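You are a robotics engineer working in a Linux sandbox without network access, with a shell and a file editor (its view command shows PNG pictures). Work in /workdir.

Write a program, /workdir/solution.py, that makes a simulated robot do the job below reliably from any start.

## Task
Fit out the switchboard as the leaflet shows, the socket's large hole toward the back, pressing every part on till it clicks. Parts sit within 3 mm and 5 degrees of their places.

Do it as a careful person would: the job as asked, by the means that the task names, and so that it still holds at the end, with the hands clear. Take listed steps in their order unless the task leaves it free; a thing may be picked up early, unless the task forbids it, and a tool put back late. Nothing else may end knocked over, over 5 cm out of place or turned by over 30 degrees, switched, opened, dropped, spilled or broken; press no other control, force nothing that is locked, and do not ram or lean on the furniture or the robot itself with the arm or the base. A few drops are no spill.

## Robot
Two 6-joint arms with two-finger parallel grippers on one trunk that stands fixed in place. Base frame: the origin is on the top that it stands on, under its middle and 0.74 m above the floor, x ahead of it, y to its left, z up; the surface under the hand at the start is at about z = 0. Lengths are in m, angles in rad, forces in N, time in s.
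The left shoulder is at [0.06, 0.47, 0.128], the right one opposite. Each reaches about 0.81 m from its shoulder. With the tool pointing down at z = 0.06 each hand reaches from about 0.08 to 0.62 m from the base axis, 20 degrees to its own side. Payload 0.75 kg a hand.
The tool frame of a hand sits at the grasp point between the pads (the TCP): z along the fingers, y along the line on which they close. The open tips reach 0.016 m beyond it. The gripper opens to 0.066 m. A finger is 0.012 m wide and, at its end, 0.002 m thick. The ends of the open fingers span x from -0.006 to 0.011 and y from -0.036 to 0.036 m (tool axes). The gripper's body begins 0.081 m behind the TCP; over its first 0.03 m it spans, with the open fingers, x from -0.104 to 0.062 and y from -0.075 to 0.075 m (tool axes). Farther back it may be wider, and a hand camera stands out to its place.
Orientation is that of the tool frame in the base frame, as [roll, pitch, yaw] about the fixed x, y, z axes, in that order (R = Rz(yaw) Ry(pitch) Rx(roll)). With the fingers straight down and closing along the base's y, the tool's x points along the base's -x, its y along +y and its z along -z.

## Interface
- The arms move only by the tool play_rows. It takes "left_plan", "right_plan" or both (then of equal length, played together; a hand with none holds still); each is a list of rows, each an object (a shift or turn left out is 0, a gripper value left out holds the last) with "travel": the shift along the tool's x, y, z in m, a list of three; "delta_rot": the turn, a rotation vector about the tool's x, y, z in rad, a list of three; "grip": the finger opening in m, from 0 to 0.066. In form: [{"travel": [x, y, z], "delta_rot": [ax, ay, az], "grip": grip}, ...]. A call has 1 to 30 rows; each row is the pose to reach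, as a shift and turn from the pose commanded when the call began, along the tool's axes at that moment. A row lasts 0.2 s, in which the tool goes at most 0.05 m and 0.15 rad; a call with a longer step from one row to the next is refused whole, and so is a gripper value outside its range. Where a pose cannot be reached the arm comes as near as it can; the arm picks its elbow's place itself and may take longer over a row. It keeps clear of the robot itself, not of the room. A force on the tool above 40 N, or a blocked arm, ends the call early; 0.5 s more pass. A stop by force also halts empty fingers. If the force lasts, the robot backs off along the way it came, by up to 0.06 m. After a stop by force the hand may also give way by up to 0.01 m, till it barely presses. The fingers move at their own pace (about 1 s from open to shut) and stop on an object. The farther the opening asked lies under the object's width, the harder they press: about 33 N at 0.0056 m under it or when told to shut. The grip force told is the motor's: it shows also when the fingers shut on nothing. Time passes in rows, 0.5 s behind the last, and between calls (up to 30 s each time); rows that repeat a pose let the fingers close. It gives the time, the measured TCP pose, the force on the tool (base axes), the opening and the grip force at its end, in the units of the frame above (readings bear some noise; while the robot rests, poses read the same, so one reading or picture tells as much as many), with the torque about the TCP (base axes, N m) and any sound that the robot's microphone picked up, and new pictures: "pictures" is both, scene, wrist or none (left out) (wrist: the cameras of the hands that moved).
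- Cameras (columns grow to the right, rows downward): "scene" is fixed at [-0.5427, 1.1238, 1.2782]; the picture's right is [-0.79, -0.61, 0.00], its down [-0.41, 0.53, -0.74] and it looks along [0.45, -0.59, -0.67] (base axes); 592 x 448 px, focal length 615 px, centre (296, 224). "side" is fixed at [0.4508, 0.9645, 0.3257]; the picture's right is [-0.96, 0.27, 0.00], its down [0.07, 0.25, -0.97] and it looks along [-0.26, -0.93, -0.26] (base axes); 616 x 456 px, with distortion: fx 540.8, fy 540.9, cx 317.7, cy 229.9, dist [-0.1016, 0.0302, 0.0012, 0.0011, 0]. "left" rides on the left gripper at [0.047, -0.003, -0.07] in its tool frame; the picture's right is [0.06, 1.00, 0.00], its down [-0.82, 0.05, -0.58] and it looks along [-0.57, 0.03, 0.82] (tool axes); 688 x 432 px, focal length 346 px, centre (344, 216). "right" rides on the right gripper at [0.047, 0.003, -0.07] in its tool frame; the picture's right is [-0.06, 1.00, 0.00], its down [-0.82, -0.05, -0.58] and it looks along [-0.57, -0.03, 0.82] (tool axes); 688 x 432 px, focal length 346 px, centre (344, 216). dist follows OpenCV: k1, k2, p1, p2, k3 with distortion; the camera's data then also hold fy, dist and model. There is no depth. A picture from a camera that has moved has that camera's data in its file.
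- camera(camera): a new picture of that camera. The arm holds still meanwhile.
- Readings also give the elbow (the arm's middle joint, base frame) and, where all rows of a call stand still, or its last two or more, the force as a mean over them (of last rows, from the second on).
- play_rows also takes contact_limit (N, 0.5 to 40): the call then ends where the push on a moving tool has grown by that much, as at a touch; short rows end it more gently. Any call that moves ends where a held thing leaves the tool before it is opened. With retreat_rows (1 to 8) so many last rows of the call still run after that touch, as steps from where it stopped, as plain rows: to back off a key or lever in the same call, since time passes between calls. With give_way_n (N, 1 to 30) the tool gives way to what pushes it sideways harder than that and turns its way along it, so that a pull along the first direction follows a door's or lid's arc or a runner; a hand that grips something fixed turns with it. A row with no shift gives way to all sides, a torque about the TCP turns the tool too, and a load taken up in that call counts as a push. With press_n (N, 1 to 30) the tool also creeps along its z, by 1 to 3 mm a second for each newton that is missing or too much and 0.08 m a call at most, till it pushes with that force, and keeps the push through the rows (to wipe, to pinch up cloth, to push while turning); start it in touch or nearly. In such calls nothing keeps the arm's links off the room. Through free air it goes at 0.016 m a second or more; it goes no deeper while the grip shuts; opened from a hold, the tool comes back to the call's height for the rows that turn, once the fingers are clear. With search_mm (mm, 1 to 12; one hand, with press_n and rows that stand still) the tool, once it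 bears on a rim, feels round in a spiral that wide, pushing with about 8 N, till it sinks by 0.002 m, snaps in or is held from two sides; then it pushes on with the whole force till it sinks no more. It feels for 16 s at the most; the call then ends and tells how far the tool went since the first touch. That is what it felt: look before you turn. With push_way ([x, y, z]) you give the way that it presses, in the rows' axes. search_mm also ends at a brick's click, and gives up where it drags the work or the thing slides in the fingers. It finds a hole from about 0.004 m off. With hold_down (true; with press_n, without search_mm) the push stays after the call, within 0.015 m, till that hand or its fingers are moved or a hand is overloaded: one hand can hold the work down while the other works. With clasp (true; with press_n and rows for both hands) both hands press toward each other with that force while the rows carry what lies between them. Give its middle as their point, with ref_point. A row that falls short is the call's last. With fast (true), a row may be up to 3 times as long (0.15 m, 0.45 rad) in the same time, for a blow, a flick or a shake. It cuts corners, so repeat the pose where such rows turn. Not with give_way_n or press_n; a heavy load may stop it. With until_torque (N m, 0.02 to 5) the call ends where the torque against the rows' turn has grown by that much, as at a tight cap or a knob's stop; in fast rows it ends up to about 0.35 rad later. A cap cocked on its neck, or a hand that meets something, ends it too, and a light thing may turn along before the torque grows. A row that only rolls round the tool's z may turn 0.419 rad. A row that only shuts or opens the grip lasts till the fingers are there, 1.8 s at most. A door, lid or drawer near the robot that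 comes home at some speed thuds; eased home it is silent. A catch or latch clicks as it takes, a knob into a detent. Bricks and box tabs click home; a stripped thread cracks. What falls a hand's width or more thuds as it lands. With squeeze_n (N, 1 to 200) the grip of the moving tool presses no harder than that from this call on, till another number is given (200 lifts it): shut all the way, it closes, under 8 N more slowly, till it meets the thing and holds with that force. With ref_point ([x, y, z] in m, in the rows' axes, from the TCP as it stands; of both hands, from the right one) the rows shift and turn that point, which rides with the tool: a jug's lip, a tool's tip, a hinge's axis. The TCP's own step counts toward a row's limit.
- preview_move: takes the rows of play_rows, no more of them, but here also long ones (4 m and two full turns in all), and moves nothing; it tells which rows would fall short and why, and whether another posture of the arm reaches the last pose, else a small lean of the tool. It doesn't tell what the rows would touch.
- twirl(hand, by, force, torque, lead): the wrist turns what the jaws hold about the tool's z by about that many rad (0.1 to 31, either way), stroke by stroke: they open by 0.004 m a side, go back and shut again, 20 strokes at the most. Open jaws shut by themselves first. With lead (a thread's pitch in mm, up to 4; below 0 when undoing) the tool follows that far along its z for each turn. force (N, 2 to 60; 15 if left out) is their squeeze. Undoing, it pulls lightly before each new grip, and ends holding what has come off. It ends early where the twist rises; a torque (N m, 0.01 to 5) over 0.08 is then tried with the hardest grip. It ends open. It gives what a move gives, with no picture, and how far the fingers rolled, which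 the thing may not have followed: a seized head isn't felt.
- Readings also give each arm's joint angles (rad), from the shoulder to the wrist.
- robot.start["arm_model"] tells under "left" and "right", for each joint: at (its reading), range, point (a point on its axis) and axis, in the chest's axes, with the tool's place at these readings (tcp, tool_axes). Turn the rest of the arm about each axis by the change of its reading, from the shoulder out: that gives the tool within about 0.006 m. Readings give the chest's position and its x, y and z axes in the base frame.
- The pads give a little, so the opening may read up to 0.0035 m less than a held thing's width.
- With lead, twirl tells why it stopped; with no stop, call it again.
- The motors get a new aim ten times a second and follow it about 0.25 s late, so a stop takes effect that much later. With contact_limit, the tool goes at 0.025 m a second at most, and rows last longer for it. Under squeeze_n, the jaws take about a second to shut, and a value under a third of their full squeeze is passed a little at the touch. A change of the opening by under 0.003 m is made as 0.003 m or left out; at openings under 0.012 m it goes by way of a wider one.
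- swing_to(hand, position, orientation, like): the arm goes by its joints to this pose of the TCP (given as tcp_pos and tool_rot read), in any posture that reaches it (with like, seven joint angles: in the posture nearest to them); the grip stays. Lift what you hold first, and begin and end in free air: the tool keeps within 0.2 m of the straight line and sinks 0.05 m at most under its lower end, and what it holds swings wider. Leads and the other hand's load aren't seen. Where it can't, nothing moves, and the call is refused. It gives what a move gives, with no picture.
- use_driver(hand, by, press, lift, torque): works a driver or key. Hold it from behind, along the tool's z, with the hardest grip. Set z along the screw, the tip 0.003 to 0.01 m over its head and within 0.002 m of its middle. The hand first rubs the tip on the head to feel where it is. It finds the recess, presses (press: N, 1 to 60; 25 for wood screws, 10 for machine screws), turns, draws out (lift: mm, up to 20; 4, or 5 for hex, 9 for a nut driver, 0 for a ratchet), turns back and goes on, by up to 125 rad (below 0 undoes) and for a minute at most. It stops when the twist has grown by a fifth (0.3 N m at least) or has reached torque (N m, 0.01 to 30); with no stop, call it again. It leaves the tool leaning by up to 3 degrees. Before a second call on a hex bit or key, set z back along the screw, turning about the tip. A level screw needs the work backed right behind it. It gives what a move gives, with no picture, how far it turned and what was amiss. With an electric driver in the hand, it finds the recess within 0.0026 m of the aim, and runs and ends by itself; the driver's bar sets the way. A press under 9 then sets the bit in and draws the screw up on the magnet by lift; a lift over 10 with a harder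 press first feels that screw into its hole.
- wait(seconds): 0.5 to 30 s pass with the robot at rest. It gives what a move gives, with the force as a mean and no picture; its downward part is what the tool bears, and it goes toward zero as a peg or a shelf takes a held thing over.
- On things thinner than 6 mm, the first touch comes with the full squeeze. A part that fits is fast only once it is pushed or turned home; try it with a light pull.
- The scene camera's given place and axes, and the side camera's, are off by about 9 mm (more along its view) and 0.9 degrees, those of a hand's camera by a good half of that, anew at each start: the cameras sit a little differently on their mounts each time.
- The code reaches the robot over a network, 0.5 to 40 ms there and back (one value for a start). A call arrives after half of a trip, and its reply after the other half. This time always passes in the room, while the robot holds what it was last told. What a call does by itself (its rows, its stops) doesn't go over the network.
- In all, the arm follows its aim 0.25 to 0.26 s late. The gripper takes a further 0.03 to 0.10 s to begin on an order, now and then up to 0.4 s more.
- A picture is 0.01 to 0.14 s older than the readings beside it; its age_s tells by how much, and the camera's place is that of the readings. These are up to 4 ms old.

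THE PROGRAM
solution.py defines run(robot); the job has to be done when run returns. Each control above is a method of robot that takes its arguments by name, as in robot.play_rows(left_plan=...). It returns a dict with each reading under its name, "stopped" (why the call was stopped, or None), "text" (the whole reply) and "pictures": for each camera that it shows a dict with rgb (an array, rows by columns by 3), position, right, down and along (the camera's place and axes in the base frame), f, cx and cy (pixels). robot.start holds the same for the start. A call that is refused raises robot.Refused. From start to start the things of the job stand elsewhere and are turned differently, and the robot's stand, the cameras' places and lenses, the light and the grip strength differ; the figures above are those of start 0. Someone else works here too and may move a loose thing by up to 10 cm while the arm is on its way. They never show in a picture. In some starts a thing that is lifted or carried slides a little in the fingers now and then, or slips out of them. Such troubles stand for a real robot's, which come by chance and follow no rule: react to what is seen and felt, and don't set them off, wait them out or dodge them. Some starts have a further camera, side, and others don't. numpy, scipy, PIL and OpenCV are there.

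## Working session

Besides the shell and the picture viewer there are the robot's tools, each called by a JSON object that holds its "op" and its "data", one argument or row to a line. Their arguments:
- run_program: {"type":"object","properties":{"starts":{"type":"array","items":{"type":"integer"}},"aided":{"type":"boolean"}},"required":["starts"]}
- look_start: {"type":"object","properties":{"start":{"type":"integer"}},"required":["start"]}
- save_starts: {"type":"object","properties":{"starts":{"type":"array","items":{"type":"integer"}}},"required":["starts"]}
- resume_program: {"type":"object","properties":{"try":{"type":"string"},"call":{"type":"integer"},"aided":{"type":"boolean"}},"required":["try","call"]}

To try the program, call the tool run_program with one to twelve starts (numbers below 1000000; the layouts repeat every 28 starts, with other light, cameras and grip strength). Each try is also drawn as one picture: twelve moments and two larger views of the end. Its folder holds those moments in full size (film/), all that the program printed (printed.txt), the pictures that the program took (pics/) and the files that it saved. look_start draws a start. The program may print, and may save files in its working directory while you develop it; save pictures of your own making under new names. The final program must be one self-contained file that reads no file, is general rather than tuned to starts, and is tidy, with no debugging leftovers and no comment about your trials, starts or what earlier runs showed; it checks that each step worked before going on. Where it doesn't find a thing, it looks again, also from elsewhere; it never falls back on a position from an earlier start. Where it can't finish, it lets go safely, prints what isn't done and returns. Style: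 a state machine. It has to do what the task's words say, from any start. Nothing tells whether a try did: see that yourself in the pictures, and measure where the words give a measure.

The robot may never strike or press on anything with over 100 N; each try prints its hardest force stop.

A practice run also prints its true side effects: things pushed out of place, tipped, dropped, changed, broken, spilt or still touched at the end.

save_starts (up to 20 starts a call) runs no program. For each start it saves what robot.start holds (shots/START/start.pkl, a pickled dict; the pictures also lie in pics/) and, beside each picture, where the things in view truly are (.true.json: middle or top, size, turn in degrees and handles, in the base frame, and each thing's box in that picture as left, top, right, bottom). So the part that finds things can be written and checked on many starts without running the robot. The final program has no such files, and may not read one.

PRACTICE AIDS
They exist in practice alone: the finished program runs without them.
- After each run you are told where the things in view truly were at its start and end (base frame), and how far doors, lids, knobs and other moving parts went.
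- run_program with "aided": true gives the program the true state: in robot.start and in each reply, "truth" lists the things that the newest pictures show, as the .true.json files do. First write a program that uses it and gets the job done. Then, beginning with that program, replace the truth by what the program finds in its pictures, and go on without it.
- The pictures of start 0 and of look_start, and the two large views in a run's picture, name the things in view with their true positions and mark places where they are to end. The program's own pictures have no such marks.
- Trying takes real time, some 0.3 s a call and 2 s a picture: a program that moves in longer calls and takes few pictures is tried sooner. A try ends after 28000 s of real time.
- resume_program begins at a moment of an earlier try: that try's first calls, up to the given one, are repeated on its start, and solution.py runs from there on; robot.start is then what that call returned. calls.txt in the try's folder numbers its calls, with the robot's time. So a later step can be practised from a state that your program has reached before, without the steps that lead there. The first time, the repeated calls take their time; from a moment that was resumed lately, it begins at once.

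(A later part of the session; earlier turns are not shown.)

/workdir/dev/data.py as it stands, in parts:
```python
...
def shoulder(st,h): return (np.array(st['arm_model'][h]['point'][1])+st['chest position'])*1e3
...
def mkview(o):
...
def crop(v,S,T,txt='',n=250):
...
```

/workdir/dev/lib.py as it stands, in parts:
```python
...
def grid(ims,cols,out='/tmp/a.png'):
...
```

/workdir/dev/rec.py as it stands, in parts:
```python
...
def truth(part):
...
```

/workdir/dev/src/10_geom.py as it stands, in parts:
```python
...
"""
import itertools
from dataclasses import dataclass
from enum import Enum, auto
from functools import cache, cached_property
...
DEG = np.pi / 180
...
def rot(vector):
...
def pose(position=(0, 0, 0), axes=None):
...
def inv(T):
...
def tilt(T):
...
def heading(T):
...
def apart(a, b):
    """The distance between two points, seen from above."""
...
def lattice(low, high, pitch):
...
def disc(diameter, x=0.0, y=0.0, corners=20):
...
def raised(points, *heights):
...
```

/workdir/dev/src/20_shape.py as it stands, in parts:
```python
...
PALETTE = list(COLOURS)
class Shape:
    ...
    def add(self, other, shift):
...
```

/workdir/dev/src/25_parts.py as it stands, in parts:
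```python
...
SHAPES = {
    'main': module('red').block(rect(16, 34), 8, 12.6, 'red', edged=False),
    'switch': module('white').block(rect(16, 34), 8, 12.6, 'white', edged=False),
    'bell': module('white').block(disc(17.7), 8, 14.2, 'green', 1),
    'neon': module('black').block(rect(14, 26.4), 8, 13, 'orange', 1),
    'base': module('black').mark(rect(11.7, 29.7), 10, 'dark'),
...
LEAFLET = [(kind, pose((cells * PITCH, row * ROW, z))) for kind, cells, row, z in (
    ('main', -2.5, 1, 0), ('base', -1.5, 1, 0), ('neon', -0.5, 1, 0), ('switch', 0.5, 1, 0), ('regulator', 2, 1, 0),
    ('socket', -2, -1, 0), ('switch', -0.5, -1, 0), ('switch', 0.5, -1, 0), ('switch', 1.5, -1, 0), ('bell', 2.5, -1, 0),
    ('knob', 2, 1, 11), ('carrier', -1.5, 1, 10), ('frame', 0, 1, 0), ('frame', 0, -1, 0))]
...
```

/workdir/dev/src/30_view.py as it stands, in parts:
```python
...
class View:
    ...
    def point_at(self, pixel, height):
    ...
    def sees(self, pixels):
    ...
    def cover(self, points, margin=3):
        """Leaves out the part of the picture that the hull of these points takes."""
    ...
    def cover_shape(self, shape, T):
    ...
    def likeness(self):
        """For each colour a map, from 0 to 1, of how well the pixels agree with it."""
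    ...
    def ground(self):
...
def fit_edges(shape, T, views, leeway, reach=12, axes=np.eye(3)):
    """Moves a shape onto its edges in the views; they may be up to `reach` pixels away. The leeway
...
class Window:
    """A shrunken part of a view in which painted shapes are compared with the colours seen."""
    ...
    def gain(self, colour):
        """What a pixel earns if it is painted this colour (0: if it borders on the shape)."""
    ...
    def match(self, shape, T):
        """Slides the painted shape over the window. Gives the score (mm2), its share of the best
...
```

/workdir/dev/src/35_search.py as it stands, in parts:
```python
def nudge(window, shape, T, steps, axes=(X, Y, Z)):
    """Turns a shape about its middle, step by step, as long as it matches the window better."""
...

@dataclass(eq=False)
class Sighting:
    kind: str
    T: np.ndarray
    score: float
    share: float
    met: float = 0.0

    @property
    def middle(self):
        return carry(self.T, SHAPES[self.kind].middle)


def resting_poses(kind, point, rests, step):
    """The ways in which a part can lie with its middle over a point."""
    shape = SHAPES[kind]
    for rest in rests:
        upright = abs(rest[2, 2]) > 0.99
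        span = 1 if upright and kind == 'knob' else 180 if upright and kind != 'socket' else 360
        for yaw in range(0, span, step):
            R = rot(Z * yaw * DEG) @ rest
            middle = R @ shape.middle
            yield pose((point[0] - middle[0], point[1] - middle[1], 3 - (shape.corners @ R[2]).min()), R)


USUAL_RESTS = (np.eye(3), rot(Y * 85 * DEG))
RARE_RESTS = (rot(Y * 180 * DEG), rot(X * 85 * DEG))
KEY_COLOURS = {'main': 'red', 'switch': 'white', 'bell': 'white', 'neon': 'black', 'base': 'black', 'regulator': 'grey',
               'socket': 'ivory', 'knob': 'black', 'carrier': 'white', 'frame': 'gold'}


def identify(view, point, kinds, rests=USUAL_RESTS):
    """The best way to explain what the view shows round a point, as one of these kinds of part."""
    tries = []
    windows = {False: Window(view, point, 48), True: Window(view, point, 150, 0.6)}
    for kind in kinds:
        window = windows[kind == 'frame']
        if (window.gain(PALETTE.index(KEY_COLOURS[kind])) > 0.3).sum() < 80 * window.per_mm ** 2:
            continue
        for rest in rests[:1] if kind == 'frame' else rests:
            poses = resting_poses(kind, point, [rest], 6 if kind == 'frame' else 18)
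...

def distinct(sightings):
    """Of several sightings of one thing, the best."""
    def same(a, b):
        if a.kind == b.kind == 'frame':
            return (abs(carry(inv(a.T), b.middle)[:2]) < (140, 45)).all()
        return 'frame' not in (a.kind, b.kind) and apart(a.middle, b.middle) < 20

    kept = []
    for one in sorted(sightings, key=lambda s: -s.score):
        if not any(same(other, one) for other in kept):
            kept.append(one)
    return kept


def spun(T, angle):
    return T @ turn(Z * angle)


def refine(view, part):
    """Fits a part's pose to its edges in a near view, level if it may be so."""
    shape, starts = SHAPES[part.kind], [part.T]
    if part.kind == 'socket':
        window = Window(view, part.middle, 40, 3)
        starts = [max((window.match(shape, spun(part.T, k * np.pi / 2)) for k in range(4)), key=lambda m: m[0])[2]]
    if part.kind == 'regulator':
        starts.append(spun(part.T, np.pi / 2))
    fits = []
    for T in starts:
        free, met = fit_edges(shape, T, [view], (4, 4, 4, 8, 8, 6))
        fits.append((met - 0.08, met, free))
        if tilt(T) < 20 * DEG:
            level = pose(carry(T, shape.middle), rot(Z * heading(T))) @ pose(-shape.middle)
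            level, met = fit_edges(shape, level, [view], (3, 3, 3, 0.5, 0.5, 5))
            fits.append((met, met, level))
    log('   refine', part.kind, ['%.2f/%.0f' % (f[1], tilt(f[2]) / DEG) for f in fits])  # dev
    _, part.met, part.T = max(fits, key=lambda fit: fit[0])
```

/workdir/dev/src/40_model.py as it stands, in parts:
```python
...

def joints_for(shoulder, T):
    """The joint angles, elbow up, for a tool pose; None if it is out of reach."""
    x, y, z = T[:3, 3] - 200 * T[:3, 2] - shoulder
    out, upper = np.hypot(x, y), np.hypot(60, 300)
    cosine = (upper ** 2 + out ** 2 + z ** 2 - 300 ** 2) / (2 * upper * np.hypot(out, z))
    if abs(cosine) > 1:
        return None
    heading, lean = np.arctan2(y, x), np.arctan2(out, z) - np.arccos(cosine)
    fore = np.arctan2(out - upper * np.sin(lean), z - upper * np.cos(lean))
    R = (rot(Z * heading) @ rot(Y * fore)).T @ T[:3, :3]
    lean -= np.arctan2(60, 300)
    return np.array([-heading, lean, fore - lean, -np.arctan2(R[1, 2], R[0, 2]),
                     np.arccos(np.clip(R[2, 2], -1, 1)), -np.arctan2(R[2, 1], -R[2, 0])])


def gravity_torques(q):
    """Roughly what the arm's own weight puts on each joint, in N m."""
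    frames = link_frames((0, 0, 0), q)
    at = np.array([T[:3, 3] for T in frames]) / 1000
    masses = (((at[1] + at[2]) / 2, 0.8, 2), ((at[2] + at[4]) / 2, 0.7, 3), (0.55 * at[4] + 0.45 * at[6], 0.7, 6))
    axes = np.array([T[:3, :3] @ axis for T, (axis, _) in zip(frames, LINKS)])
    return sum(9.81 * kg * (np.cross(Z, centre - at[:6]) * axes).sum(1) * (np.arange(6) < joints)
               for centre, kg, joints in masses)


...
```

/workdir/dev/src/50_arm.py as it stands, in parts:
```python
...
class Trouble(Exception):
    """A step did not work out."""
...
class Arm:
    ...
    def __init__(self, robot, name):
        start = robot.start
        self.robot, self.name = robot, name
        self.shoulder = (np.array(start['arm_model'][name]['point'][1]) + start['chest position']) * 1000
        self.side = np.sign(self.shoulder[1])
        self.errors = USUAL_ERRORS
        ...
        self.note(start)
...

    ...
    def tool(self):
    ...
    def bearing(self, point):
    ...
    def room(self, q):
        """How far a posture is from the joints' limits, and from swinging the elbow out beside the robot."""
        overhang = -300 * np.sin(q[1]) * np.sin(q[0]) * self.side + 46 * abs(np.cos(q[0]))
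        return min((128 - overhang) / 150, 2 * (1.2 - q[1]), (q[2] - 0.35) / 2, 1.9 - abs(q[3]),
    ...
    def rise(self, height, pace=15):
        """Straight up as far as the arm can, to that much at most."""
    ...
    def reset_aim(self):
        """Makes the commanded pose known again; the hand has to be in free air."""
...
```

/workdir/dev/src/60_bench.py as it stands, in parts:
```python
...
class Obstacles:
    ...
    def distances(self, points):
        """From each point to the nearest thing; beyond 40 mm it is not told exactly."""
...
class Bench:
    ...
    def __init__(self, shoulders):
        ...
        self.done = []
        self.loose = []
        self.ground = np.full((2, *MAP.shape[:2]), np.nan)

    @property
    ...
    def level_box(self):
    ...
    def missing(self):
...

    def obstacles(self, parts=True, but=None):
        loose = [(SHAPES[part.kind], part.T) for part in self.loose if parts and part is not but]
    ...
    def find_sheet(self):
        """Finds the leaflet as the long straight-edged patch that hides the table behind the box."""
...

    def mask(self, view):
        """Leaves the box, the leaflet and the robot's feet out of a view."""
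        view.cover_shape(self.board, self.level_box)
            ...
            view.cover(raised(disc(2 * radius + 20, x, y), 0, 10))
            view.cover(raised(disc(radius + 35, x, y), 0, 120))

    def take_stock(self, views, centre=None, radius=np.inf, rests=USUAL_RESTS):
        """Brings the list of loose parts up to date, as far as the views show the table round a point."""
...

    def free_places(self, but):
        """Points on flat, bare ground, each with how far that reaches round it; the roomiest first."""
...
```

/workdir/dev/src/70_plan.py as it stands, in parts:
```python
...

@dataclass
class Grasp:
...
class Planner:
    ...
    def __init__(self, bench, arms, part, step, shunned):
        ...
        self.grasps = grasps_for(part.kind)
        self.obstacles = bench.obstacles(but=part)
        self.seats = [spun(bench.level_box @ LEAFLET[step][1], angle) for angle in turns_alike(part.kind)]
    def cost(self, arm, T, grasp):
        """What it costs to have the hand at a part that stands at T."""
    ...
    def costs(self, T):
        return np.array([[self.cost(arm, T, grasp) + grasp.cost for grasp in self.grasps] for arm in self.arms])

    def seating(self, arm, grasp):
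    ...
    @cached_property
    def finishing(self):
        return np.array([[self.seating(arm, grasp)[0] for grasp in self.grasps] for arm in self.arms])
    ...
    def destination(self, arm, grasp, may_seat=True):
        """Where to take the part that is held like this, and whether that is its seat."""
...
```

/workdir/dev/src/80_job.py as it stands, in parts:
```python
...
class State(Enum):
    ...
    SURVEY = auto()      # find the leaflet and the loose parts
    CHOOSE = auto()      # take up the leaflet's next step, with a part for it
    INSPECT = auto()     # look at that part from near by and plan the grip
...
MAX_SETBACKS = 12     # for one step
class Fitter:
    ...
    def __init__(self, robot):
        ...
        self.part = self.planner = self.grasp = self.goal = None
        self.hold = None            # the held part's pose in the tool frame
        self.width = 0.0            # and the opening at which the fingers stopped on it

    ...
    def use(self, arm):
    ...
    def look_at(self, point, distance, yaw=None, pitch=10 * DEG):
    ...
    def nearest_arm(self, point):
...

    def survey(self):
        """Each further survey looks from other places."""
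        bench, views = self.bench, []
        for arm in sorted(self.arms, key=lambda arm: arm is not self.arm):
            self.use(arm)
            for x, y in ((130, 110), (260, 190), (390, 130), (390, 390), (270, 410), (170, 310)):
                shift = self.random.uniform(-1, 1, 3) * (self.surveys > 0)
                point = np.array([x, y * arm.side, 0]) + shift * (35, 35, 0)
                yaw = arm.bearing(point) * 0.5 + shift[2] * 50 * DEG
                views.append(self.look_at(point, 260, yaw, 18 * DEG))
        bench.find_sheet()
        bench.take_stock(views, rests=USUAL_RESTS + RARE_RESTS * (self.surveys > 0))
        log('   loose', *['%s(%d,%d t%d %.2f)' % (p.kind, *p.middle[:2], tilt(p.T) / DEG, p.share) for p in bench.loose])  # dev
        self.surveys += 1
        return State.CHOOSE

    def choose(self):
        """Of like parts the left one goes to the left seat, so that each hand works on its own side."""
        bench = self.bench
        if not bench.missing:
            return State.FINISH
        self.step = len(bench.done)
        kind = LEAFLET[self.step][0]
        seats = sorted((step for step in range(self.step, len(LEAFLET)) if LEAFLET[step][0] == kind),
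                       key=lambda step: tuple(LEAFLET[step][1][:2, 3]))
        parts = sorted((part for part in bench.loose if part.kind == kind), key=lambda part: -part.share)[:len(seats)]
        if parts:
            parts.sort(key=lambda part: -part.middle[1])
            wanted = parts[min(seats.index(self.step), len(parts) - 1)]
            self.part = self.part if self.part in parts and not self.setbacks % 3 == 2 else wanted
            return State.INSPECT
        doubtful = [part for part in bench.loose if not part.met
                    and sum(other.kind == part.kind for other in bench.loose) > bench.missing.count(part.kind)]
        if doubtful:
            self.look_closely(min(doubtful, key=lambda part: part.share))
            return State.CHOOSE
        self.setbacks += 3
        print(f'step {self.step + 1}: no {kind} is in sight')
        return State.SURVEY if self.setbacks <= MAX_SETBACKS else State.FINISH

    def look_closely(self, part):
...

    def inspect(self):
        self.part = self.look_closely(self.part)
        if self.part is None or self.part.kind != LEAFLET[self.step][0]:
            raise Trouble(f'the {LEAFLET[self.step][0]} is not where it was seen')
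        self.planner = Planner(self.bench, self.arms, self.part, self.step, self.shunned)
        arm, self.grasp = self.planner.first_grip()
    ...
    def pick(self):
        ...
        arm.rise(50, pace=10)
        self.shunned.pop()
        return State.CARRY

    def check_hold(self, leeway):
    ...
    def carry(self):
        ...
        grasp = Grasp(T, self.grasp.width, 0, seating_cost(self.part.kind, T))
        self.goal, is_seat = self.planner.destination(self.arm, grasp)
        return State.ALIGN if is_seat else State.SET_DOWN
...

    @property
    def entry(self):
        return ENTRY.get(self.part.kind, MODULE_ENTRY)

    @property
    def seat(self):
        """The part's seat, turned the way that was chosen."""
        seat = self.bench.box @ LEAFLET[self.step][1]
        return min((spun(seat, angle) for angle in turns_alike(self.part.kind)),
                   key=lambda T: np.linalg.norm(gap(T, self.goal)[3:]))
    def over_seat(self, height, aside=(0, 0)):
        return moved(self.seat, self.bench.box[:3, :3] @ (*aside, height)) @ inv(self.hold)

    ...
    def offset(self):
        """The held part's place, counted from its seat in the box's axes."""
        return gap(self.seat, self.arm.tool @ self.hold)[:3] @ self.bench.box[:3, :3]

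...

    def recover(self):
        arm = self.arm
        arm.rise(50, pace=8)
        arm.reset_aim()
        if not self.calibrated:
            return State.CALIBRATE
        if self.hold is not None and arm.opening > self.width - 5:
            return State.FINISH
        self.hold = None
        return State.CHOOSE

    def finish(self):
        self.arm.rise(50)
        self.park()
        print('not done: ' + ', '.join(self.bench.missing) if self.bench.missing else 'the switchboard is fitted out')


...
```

View /workdir/runs/017_start2/film.png

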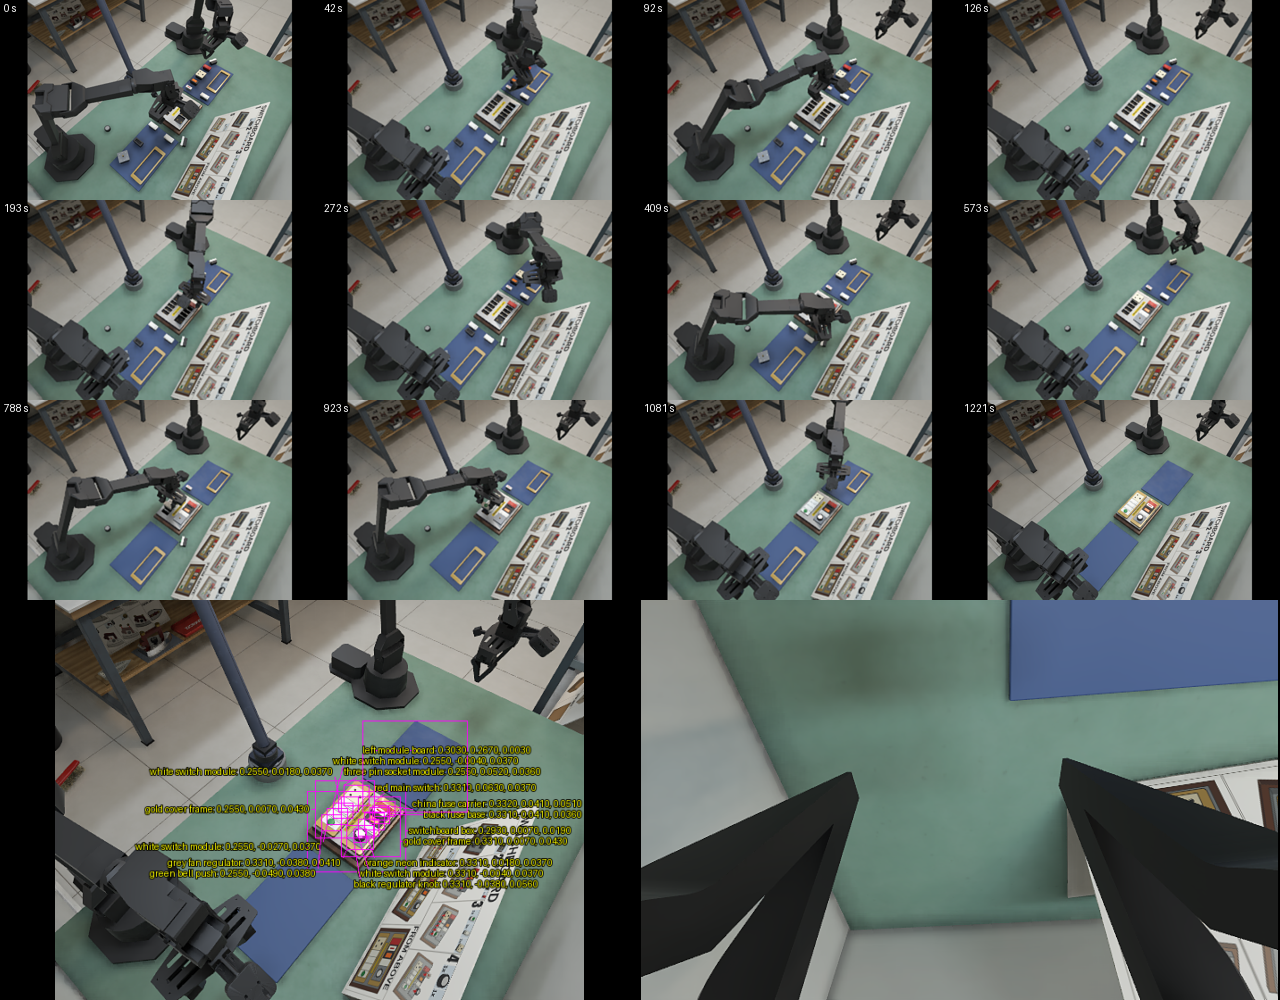

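```bash
cd /workdir/dev; python3 - <<'E'
p='/workdir/dev/src/35_search.py';s=open(p).read()
i=s.index('@dataclass');j=s.index('def distinct')
s=s[:i]+'''@dataclass(eq=False)
class Sighting:
    kind: str
    T: np.ndarray
    score: float      # how well its colours fit, in mm2
    share: float      # and as a share of the best possible
    met: float = 0.0  # the share of its edges met in a near view

    @property
    def middle(self):
        return carry(self.T, SHAPES[self.kind].middle)


UPRIGHT, ON_SIDE, ON_FACE, ON_END = (rot(np.array(spin) * DEG) for spin in ((0, 0, 0), (0, 85, 0), (0, 180, 0), (85, 0, 0)))
KEY_COLOURS = {'main': 'red', 'switch': 'white', 'bell': 'white', 'neon': 'black', 'base': 'black', 'regulator': 'grey',
               'socket': 'ivory', 'knob': 'black', 'carrier': 'white', 'frame': 'gold'}


def ways_to_lie(kinds, fallen):
    """Each kind with the ways in which it is looked for; one that has fallen may lie in any way."""
    return [(kind, rest) for kind in sorted(set(kinds))
            for rest in (UPRIGHT, ON_SIDE, ON_FACE, ON_END)[:1 if kind == 'frame' else 4 if kind in fallen else 2]]


def resting_poses(kind, rest, point):
    """A part's poses at all headings, with its middle over a point on the ground."""
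    shape, upright = SHAPES[kind], rest is UPRIGHT
    for yaw in range(0, 1 if upright and kind == 'knob' else 180 if upright and kind != 'socket' else 360,
                     6 if kind == 'frame' else 18):
        R = rot(Z * yaw * DEG) @ rest
        yield pose(point - np.r_[R[:2] @ shape.middle, (shape.corners @ R[2]).min()], R)


def explanations(view, point, ways, count=3):
    """The best ways to explain by its colours what the view shows round a point on the ground."""
    tries, windows = [], {}
    for kind, rest in ways:
        large = kind == 'frame'
        if large not in windows:
            windows[large] = Window(view, point + Z * 12, *((150, 0.6) if large else (48, 0.8)))
        window = windows[large]
        if (window.gain(PALETTE.index(KEY_COLOURS[kind])) > 0.3).sum() >= 80 * window.per_mm ** 2:
            matches = (window.match(SHAPES[kind], T) for T in resting_poses(kind, rest, point))
            tries.append((*max(matches, key=lambda match: match[0]), kind))
    found = []
    for _, _, T, kind in sorted(tries, key=lambda match: -match[0])[:count]:
        steps = np.array((3, 1.5) if kind == 'frame' else (12, 8, 4)) * DEG
        score, share, T = nudge(windows[kind == 'frame'], SHAPES[kind], T, steps)
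        found.append(Sighting(kind, T, score, share))
    return sorted(found, key=lambda part: -part.score)


def spots(view, weight, blur, level):
    """The points on the ground under the peaks of a map of the picture, highest first."""
    small = cv2.resize(weight * (view.blind == 0), None, fx=0.5, fy=0.5, interpolation=cv2.INTER_AREA)
    sigma = blur * view.focal / view.camera[2, 3] / 2
    smooth = cv2.GaussianBlur(small, (0, 0), sigma, borderType=cv2.BORDER_CONSTANT)
    rows, columns = np.nonzero((smooth == ndimage.maximum_filter(smooth, int(3 * sigma) + 1)) & (smooth > level))
    order = np.argsort(-smooth[rows, columns])
    return [view.point_at((2 * columns[k], 2 * rows[k]), 15) - Z * 12 for k in order]


def find_parts(view, ways, within):
    """The loose parts that a view shows at points that pass the test `within`. Each clear find is
    left out of the view, so that its neighbours stand out."""
    found, tried, blind = [], [], view.blind.copy()
    gold = view.likeness[PALETTE.index('gold')]
    for large, weight, blur, level in [(True, gold, 30, 0.06)] + 2 * [(False, (1 - view.ground) * (1 - 0.7 * gold), 7, 0.5)]:
        for point in spots(view, weight, blur, level):
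            if not within(point) or not large and any(apart(point, other) < 12 for other in tried):
                continue
            tried += [] if large else [point]
            for part in explanations(view, point, [way for way in ways if (way[0] == 'frame') == large])[:1]:
                if part.share > 0.25 and within(part.middle):
                    found.append(part)
                    if part.share > 0.5 or large and part.share > 0.35:
                        view.cover_shape(SHAPES[part.kind], part.T)
    view.blind = blind
    return distinct(found)


'''+s[j:]
i=s.index('def refine')
s=s[:i]+'''def refine(view, part):
    """Fits a part's pose to its edges in a near view, level if it may be so."""
    shape, starts = SHAPES[part.kind], [part.T]
    if part.kind == 'socket':
        window = Window(view, part.middle, 40, 3)
        starts = [max((window.match(shape, spun(part.T, k * np.pi / 2)) for k in range(4)), key=lambda m: m[0])[2]]
    if part.kind == 'regulator':
        starts.append(spun(part.T, np.pi / 2))
    fits = []
    for T in starts:
        free, met = fit_edges(shape, T, [view], (4, 4, 4, 8, 8, 6))
        fits.append((met - 0.06, met, free))
        if tilt(T) < 25 * DEG:
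            level = pose(carry(T, shape.middle), rot(Z * heading(T))) @ pose(-shape.middle)
            level, met = fit_edges(shape, level, [view], (3, 3, 3, 0.3, 0.3, 5))
            fits.append((met, met, level))
    _, part.met, part.T = max(fits, key=lambda fit: fit[0])


def examine(view, point, ways, expected):
    """What a near view shows at a point, judged by both colours and edges; None if nothing fits."""
    found = [part for part in explanations(view, point, ways, 4) if part.share > 0.2]
    for part in found:
        refine(view, part)
        window = Window(view, part.middle, 110 if part.kind == 'frame' else 40, 1.5)
        part.score, part.share, _ = window.match(SHAPES[part.kind], part.T)
    log('   examine', ['%s t%.0f %.0f %.2f %.2f' % (p.kind, tilt(p.T) / DEG, p.score, p.share, p.met) for p in found])  # dev
    found = [part for part in found if part.met > 0.45 and part.share > 0.2]
    return max(found, key=lambda part: part.score * part.met * (1.1 if part.kind == expected else 1), default=None)


'''
open(p,'w').write(s)

p='/workdir/dev/src/40_model.py';s=open(p).read()
i=s.index('def joints_for');j=s.index('def gravity_torques')
s=s[:i]+'''def joints_for(shoulder, T):
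    """The joint angles, elbow up, for a tool pose; None if it is out of reach."""
    x, y, z = (T[:3, 3] - 200 * T[:3, 2] - shoulder).tolist()
    out, upper, bend = math.hypot(x, y), math.hypot(60, 300), math.atan2(60, 300)
    cosine = (upper ** 2 + out ** 2 + z ** 2 - 300 ** 2) / (2 * upper * math.hypot(out, z))
    if abs(cosine) > 1:
        return None
    way, lean = math.atan2(y, x), math.atan2(out, z) - math.acos(cosine)
    fore = math.atan2(out - upper * math.sin(lean), z - upper * math.cos(lean))
    a, b, c, d = math.cos(way), math.sin(way), math.cos(fore), math.sin(fore)
    R = np.dot(((a * c, b * c, -d), (-b, a, 0), (a * d, b * d, c)), T[:3, :3]).tolist()
    return np.array([-way, lean - bend, fore - lean + bend, -math.atan2(R[1][2], R[0][2]),
                     math.acos(min(max(R[2][2], -1), 1)), -math.atan2(R[2][1], -R[2][0])])


'''+s[j:]
open(p,'w').write(s)
p='/workdir/dev/src/10_geom.py';s=open(p).read()
s=s.replace("import itertools\n","import itertools\nimport math\n")
open(p,'w').write(s)
p='/workdir/dev/src/50_arm.py';s=open(p).read()
s=s.replace("overhang = -300 * np.sin(q[1]) * np.sin(q[0]) * self.side + 46 * abs(np.cos(q[0]))","q = q.tolist()\n        overhang = -300 * math.sin(q[1]) * math.sin(q[0]) * self.side + 46 * abs(math.cos(q[0]))").replace("self.side = np.sign(self.shoulder[1])","self.side = 1 if name == 'left' else -1")
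open(p,'w').write(s)
p='/workdir/dev/src/70_plan.py';s=open(p).read()
s=s.replace('''        return np.array([[self.cost(arm, T, grasp) + grasp.cost for grasp in self.grasps] for arm in self.arms])
''','''        costs = np.full((len(self.arms), len(self.grasps)), np.inf)
        for k in np.flatnonzero(self.pointing @ T[2, :3] < -0.5):
            costs[:, k] = [self.cost(arm, T, self.grasps[k]) + self.grasps[k].cost for arm in self.arms]
        return costs
''').replace("        self.obstacles = bench","        self.pointing = np.array([grasp.T[:3, 2] for grasp in self.grasps])\n        self.obstacles = bench")
open(p,'w').write(s)

p='/workdir/dev/src/60_bench.py';s=open(p).read()
i=s.index('    def take_stock');j=s.index('    def free_places')
s=s[:i]+'''    def take_stock(self, views, centre=None, radius=np.inf):
        """Brings the list of loose parts up to date, as far as the views show the table round a point."""
        fixed = self.obstacles(parts=False)

        def within(point):
            on_table = 20 < point[0] < 540 and fixed.distances(raised(point[None], 10))[0] > 3
            return on_table and (centre is None or apart(point, centre) < radius)

        def gone(part):
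            pieces = SHAPES[part.kind].bounds
            for view in views:
                pixels = view.pixels(carry(part.T, np.vstack([lattice(*piece, 8) for piece in pieces])))
                columns, rows = pixels[view.sees(pixels)].round().astype(int).T
                if len(rows) > 0.6 * len(pixels) and view.ground[rows, columns].mean() > 0.7:
                    return True
            return False

        found = [part for view in views for part in find_parts(view, self.ways, within)]
        self.loose = distinct(found + [part for part in self.loose if not gone(part)])

'''+s[j:]
s=s.replace("        self.loose = []\n","        self.loose = []\n        self.fallen = set()   # kinds that may lie in any way\n")
s=s.replace("    def obstacles(self","    @property\n    def ways(self):\n        return ways_to_lie(self.missing, self.fallen)\n\n    def obstacles(self")
open(p,'w').write(s)

p='/workdir/dev/src/80_job.py';s=open(p).read()
i=s.index('    def survey');j=s.index('    def inspect')
s=s[:i]+'''    def survey(self):
        """Each further survey starts afresh and looks from other places."""
        bench, views = self.bench, []
        for arm in sorted(self.arms, key=lambda arm: arm is not self.arm):
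            self.use(arm)
            for x, y in ((130, 110), (260, 190), (390, 130), (390, 390), (270, 410), (170, 310)):
                shift = self.random.uniform(-1, 1, 3) * (self.surveys > 0)
                point = np.array([x, y * arm.side, 0]) + shift * (35, 35, 0)
                views.append(self.look_at(point, 260, arm.bearing(point) * 0.5 + shift[2] * 50 * DEG, 18 * DEG))
        bench.find_sheet()
        bench.loose = []
        bench.take_stock([bench.masked(view) for view in views])
        log('   loose', *['%s(%d,%d t%d %.2f)' % (p.kind, *p.middle[:2], tilt(p.T) / DEG, p.share) for p in bench.loose])  # dev
        self.surveys += 1
        return State.CHOOSE

    def search(self):
        """Looks from three sides round the place where a part was last."""
        bench, point = self.bench, self.trail * (1, 1, 0)
        self.trail = None
        self.use(self.nearest_arm(point))
        views = [self.look_at(point, 240, self.arm.bearing(point) + yaw * DEG, 15 * DEG) for yaw in (0, 100, -100)]
        bench.take_stock([bench.masked(view) for view in views], point, 170)
        log('   loose', *['%s(%d,%d t%d %.2f)' % (p.kind, *p.middle[:2], tilt(p.T) / DEG, p.share) for p in bench.loose])  # dev
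        return State.CHOOSE

    def choose(self):
        """Of like parts the left one goes to the left seat, so that each hand works on its own side."""
        bench = self.bench
        if not bench.missing:
            return State.FINISH
        self.step = len(bench.done)
        kind = LEAFLET[self.step][0]
        seats = sorted((step for step in range(self.step, len(LEAFLET)) if LEAFLET[step][0] == kind),
                       key=lambda step: tuple(LEAFLET[step][1][:2, 3]))
        parts = sorted((part for part in bench.loose if part.kind == kind), key=lambda part: -part.share - part.met)
        if parts:
            parts = sorted(parts[:len(seats)], key=lambda part: -part.middle[1])
            self.part = parts[(min(seats.index(self.step), len(parts) - 1) + self.setbacks // 4) % len(parts)]
            return State.INSPECT
        doubtful = [part for part in bench.loose if not part.met
                    and sum(other.kind == part.kind for other in bench.loose) > bench.missing.count(part.kind)]
        if doubtful:
            self.look_closely(max(doubtful, key=lambda part: part.score))
            return State.CHOOSE
        print(f'step {self.step + 1}: no {kind} is in sight')
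        if self.setbacks >= 3:
            bench.fallen.add(kind)
        self.setbacks += 3
        return State.SURVEY if self.setbacks <= MAX_SETBACKS else State.FINISH

    def look_closely(self, seen):
        """Gives what a near view shows where this part was seen; None if there is nothing."""
        bench, point = self.bench, seen.middle
        self.use(self.nearest_arm(point))
        yaw = self.arm.bearing(point) + self.random.normal() * min(self.setbacks, 3) * 15 * DEG
        view = bench.masked(self.look_at(point, 200 if seen.kind == 'frame' else 160, yaw))
        bench.loose.remove(seen)
        ways = [way for way in bench.ways if (way[0] == 'frame') == (seen.kind == 'frame')]
        part = examine(view, point * (1, 1, 0) + Z * 3, ways, seen.kind)
        if part is None:
            return None
        log('   close', part.kind, part.middle, 'tilt %.0f share %.2f met %.2f' % (tilt(part.T) / DEG, part.share, part.met), truth(part))  # dev
        view.cover_shape(SHAPES[part.kind], part.T)
        bench.take_stock([view], part.middle, 100)
        bench.loose = [other for other in bench.loose if not same_thing(part, other)] + [part]
        return part

'''+s[j:]
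s=s.replace('''        self.part = self.look_closely(self.part)
        if self.part is None or self.part.kind != LEAFLET[self.step][0]:
            raise Trouble(f'the {LEAFLET[self.step][0]} is not where it was seen')
''','''        seen = self.part
        self.part = self.look_closely(seen)
        if self.part is None or self.part.kind != seen.kind:
            self.trail = seen.middle
            raise Trouble(f'the {seen.kind} is not where it was seen')
''')
s=s.replace("    CHOOSE = auto() ","    SEARCH = auto()      # look for one that has been moved or has fallen\n    CHOOSE = auto() ")
s=s.replace("        self.hold = None            #","        self.trail = None           # where a part was last before it went missing\n        self.hold = None            #")
s=s.replace('''        seat = self.bench.box @ LEAFLET[self.step][1]
''','''        seat = pose(carry(self.bench.box, LEAFLET[self.step][1][:3, 3]), self.bench.level_box[:3, :3])
''')
s=s.replace("self.bench.box[:3, :3] @ (*aside, height)","self.bench.level_box[:3, :3] @ (*aside, height)").replace("[:3] @ self.bench.box[:3, :3]","[:3] @ self.bench.level_box[:3, :3]")
s=s.replace("self.planner.destination(self.arm, grasp)","self.planner.destination(self.arm, grasp, self.may_seat)").replace("        self.shunned.pop()\n","        self.shunned.pop()\n        self.may_seat = True\n")
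s=s.replace("        self.width = 0.0  ","        self.may_seat = True        # out of the present grip\n        self.width = 0.0  ")
i=s.index('    def recover');j=s.index('    def finish')
s=s[:i]+'''    def recover(self):
        arm, place = self.arm, self.arm.tool[:3, 3]
        arm.rise(50, pace=8)
        arm.reset_aim()
        if not self.calibrated:
            return State.CALIBRATE
        if self.hold is not None:
            if arm.opening > self.width - 5:
                self.may_seat = False
                return State.CARRY
            self.hold, self.trail = None, place
            self.bench.fallen.add(self.part.kind)
            log('   LOST at', place)  # dev
        return State.CHOOSE if self.trail is None else State.SEARCH

'''+s[j:]
open(p,'w').write(s)
p='/workdir/dev/src/60_bench.py';s=open(p).read()
s=s.replace("    def mask(self, view):\n        \"\"\"Leaves the box, the leaflet and the robot's feet out of a view.\"\"\"","    def masked(self, view):\n        \"\"\"The view with the box, the leaflet and the robot's feet left out.\"\"\"").replace("            view.cover(raised(disc(radius + 35, x, y), 0, 120))\n","            view.cover(raised(disc(radius + 35, x, y), 0, 120))\n        return view\n")
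open(p,'w').write(s)
p='/workdir/dev/src/35_search.py';s=open(p).read()
i=s.index('def distinct');j=s.index('def spun')
s=s[:i]+'''def same_thing(a, b):
    if a.kind == b.kind == 'frame':
        return (abs(carry(inv(a.T), b.middle)[:2]) < (140, 45)).all()
    return 'frame' not in (a.kind, b.kind) and apart(a.middle, b.middle) < 20


def distinct(sightings):
    """Of several sightings of one thing, the best."""
    kept = []
    for one in sorted(sightings, key=lambda part: -part.score):
        if not any(same_thing(other, one) for other in kept):
            kept.append(one)
    return kept


'''+s[j:]
open(p,'w').write(s)
E
cat > q7.py <<'E'
from data import *
import collections
O=pickle.load(open('/tmp/close.pkl','rb'));rng=np.random.default_rng(1);C=collections.Counter();t0=time.time();ims=[]
def log(*a): global LAST;LAST=a
import lib;lib.log=log
for n,o in enumerate(O[int(sys.argv[1])::2]):
    v=mkview(o);k=o['k'];c=carry(o['T'],SHAPES[k].middle)
    p=examine(v,np.r_[c[:2]+rng.normal(size=2)*3,3],[w for w in ways_to_lie(SHAPES,()) if (w[0]=='frame')==(k=='frame')],None)
    ok=p is not None and p.kind==k and apart(p.middle,c)<8;dt=p and abs(tilt(p.T)/DEG-o['t']['tilt'])
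    C[k,'ok' if ok and dt<8 else 'tilt' if ok else p and p.kind]+=1
    if not(ok and dt<8): print(n,k,o['t']['tilt'],p and round(apart(p.middle,c)),LAST[1]);ims.append(crop(v,SHAPES[p.kind if p else k],p.T if p else o['T'],'%d %s>%s'%(n,k,p and p.kind)))
print(sorted(C.items(),key=str),time.time()-t0)
if ims: grid(ims,7,'/tmp/b%s.png'%sys.argv[1])
E
export OMP_NUM_THREADS=1 OPENBLAS_NUM_THREADS=1; python3 q7.py 0 > /tmp/o0 2>&1 & python3 q7.py 1 > /tmp/o1 2>&1; wait; cat /tmp/o0 /tmp/o1
```

```text
0 main 0 38 ['switch t82 1362 0.89 0.74', 'bell t76 823 0.52 0.59', 'main t0 795 0.56 0.89', 'carrier t32 468 0.57 0.68']
10 bell 0 50 ['base t0 767 0.51 0.93', 'base t85 700 0.47 0.65', 'neon t84 707 0.47 0.64', 'bell t0 756 0.47 0.91']
13 switch 0 9 ['bell t0 937 0.69 0.86', 'switch t0 1120 0.76 0.81', 'switch t80 1036 0.70 0.75', 'carrier t97 560 0.61 0.76']
17 switch 105 4 ['switch t107 967 0.65 0.97', 'bell t107 973 0.65 0.97', 'neon t107 719 0.48 0.97', 'base t72 707 0.47 0.62']
19 switch 105 7 ['bell t107 842 0.57 0.94', 'switch t107 840 0.57 0.94', 'base t59 692 0.53 0.68', 'neon t107 638 0.43 0.93']
23 frame 4 None []
34 main 84 9 ['main t70 977 0.71 0.86', 'knob t76 422 0.78 0.55', 'base t81 299 0.21 0.66', 'neon t84 344 0.23 0.87']
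43 base 0 9 ['base t0 1075 0.84 0.81', 'base t81 1148 0.88 0.79', 'neon t87 1090 0.78 0.66', 'knob t77 527 0.77 0.54']
52 carrier 0 8 ['bell t0 282 0.25 0.53', 'switch t18 314 0.20 0.59', 'knob t0 294 0.38 0.32', 'carrier t75 323 0.39 0.67']
55 switch 84 2 ['switch t69 1019 0.79 0.79', 'socket t75 753 0.51 0.54', 'bell t74 901 0.69 0.62', 'knob t66 387 0.79 0.69']
56 switch 84 6 ['switch t66 1043 0.76 0.68', 'bell t83 914 0.62 0.70', 'socket t60 806 0.52 0.54', 'base t68 501 0.39 0.48']
60 frame 0 22 ['frame t0 1169 0.25 0.94']
67 carrier 0 15 ['carrier t0 324 0.37 0.91', 'carrier t66 295 0.38 0.86', 'switch t0 251 0.22 0.35', 'bell t0 237 0.21 0.41']
71 switch 83 2 ['switch t70 1148 0.79 0.93', 'socket t69 1066 0.66 0.57', 'bell t74 944 0.66 0.73', 'knob t73 391 0.72 0.74']
74 bell 0 9 ['bell t0 719 0.52 0.93', 'switch t0 386 0.28 0.92', 'carrier t36 472 0.60 0.69', 'knob t0 240 0.31 0.38']
75 switch 0 27 ['bell t0 573 0.40 0.95', 'switch t0 547 0.35 0.81', 'switch t86 371 0.25 0.00', 'knob t78 251 0.32 0.37']
78 switch 0 10 ['switch t0 989 0.72 0.94', 'switch t40 837 0.70 0.89', 'socket t0 627 0.27 0.62', 'carrier t11 561 0.74 0.63']
82 bell 0 51 ['socket t101 701 0.29 0.42', 'base t0 931 0.62 0.86', 'base t102 939 0.64 0.57', 'neon t111 874 0.64 0.58']
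87 carrier 0 8 ['carrier t0 479 0.58 0.89', 'carrier t43 334 0.46 0.74']
88 carrier 0 13 ['carrier t0 427 0.47 0.86', 'carrier t123 230 0.29 0.86', 'switch t12 245 0.20 0.45']
91 carrier 0 None ['knob t67 283 0.39 0.28']
92 switch 89 5 ['switch t72 1063 0.77 0.81', 'bell t88 830 0.56 0.74', 'knob t31 453 0.60 0.34', 'knob t73 350 0.74 0.78']
94 switch 89 4 ['switch t72 1096 0.76 0.82', 'bell t90 972 0.63 0.74', 'knob t69 376 0.77 0.66', 'knob t33 470 0.62 0.29']
97 switch 0 9 ['switch t0 594 0.40 0.92', 'bell t24 351 0.28 0.97', 'switch t57 484 0.36 0.64', 'carrier t22 337 0.43 0.74']
99 switch 0 13 ['regulator t0 631 0.29 0.93', 'switch t0 560 0.36 0.95', 'bell t0 510 0.33 0.95']
100 bell 101 1 ['switch t100 892 0.59 0.83', 'bell t90 940 0.62 0.80', 'base t67 665 0.54 0.52', 'neon t90 596 0.40 0.79']
102 bell 101 1 ['switch t99 983 0.70 0.84', 'bell t99 987 0.70 0.83', 'knob t72 519 0.76 0.44', 'knob t25 570 0.76 0.40']
104 neon 0 1 ['neon t9 999 0.68 0.95', 'base t114 466 0.35 0.77', 'neon t117 449 0.33 0.85', 'base t47 289 0.24 0.71']
107 switch 0 10 ['bell t2 607 0.42 0.84', 'switch t34 797 0.58 0.74', 'bell t49 787 0.60 0.59', 'switch t52 764 0.56 0.60']
109 bell 0 50 ['regulator t116 747 0.32 0.47', 'socket t118 766 0.35 0.37', 'base t77 670 0.46 0.60', 'base t0 677 0.45 0.93']
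[(('base', 'base'), 1), (('base', 'ok'), 5), (('bell', 'base'), 3), (('bell', 'bell'), 1), (('bell', 'ok'), 5), (('bell', 'switch'), 1), (('bell', 'tilt'), 1), (('carrier', 'carrier'), 4), (('carrier', 'ok'), 3), (('carrier', None), 1), (('frame', 'frame'), 1), (('frame', 'ok'), 8), (('frame', None), 1), (('knob', 'ok'), 3), (('main', 'main'), 1), (('main', 'ok'), 13), (('main', 'switch'), 1), (('neon', 'ok'), 9), (('neon', 'tilt'), 1), (('regulator', 'ok'), 6), (('socket', 'ok'), 6), (('switch', 'bell'), 3), (('switch', 'ok'), 22), (('switch', 'regulator'), 1), (('switch', 'switch'), 4), (('switch', 'tilt'), 5)] 56.77478504180908
3 switch 0 10 ['switch t0 1423 0.86 0.91', 'bell t0 811 0.50 0.85', 'carrier t14 636 0.73 0.66', 'carrier t70 701 0.66 0.71']
4 carrier 90 9 ['carrier t91 575 0.63 0.92']
21 carrier 0 20 ['carrier t0 381 0.42 0.92']
23 frame 4 None []
27 switch 0 9 ['switch t8 797 0.56 0.96', 'switch t60 767 0.44 0.83', 'socket t0 651 0.23 0.85', 'carrier t85 639 0.61 0.65']
43 switch 0 11 ['bell t0 973 0.72 0.85', 'switch t0 1146 0.78 0.93', 'switch t78 943 0.64 0.86', 'regulator t0 706 0.31 0.93']
53 carrier 0 10 ['switch t0 460 0.29 0.71', 'bell t0 446 0.28 0.69']
60 base 84 11 ['base t84 588 0.37 0.96', 'neon t99 522 0.33 0.73', 'base t15 459 0.28 0.65', 'knob t96 358 0.48 0.61']
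61 frame 0 None []
71 frame 0 12 ['frame t0 1202 0.26 0.96']
72 frame 0 None []
73 switch 0 31 ['bell t8 764 0.57 0.83', 'switch t0 908 0.60 0.88', 'socket t0 896 0.38 0.90', 'switch t95 779 0.51 0.71']
83 switch 89 1 ['switch t78 557 0.34 0.73', 'bell t62 489 0.32 0.53', 'knob t20 436 0.51 0.52', 'knob t79 293 0.41 0.78']
85 switch 89 2 ['main t76 825 0.50 0.20', 'main t24 388 0.29 0.39', 'switch t71 400 0.23 0.86', 'bell t66 389 0.23 0.80']
89 carrier 0 25 ['carrier t0 283 0.31 0.86']
92 frame 0 9 ['frame t0 2576 0.55 0.90']
96 switch 0 9 ['switch t0 1399 0.83 0.90', 'switch t44 1123 0.80 0.98', 'bell t0 810 0.48 0.85', 'carrier t5 717 0.66 0.65']
97 base 0 6 ['base t0 977 0.75 0.81', 'base t85 1077 0.83 0.78', 'neon t84 1001 0.73 0.68', 'knob t79 492 0.72 0.40']
102 bell 101 10 ['switch t99 951 0.73 0.78', 'bell t100 971 0.73 0.78', 'knob t107 573 0.69 0.41', 'knob t21 588 0.82 0.49']
107 bell 0 47 ['base t38 1019 0.72 0.54', 'base t33 988 0.65 0.22', 'neon t106 935 0.63 0.25', 'knob t97 567 0.81 0.46']
109 frame 0 None []
[(('base', 'base'), 1), (('base', 'ok'), 7), (('base', 'tilt'), 1), (('bell', 'base'), 1), (('bell', 'bell'), 1), (('bell', 'ok'), 7), (('carrier', 'carrier'), 3), (('carrier', 'ok'), 6), (('carrier', 'switch'), 1), (('frame', 'frame'), 2), (('frame', 'ok'), 12), (('frame', None), 4), (('knob', 'ok'), 4), (('main', 'ok'), 8), (('neon', 'ok'), 8), (('regulator', 'ok'), 4), (('socket', 'ok'), 12), (('switch', 'ok'), 21), (('switch', 'socket'), 1), (('switch', 'switch'), 4), (('switch', 'tilt'), 2)] 54.98351836204529
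```

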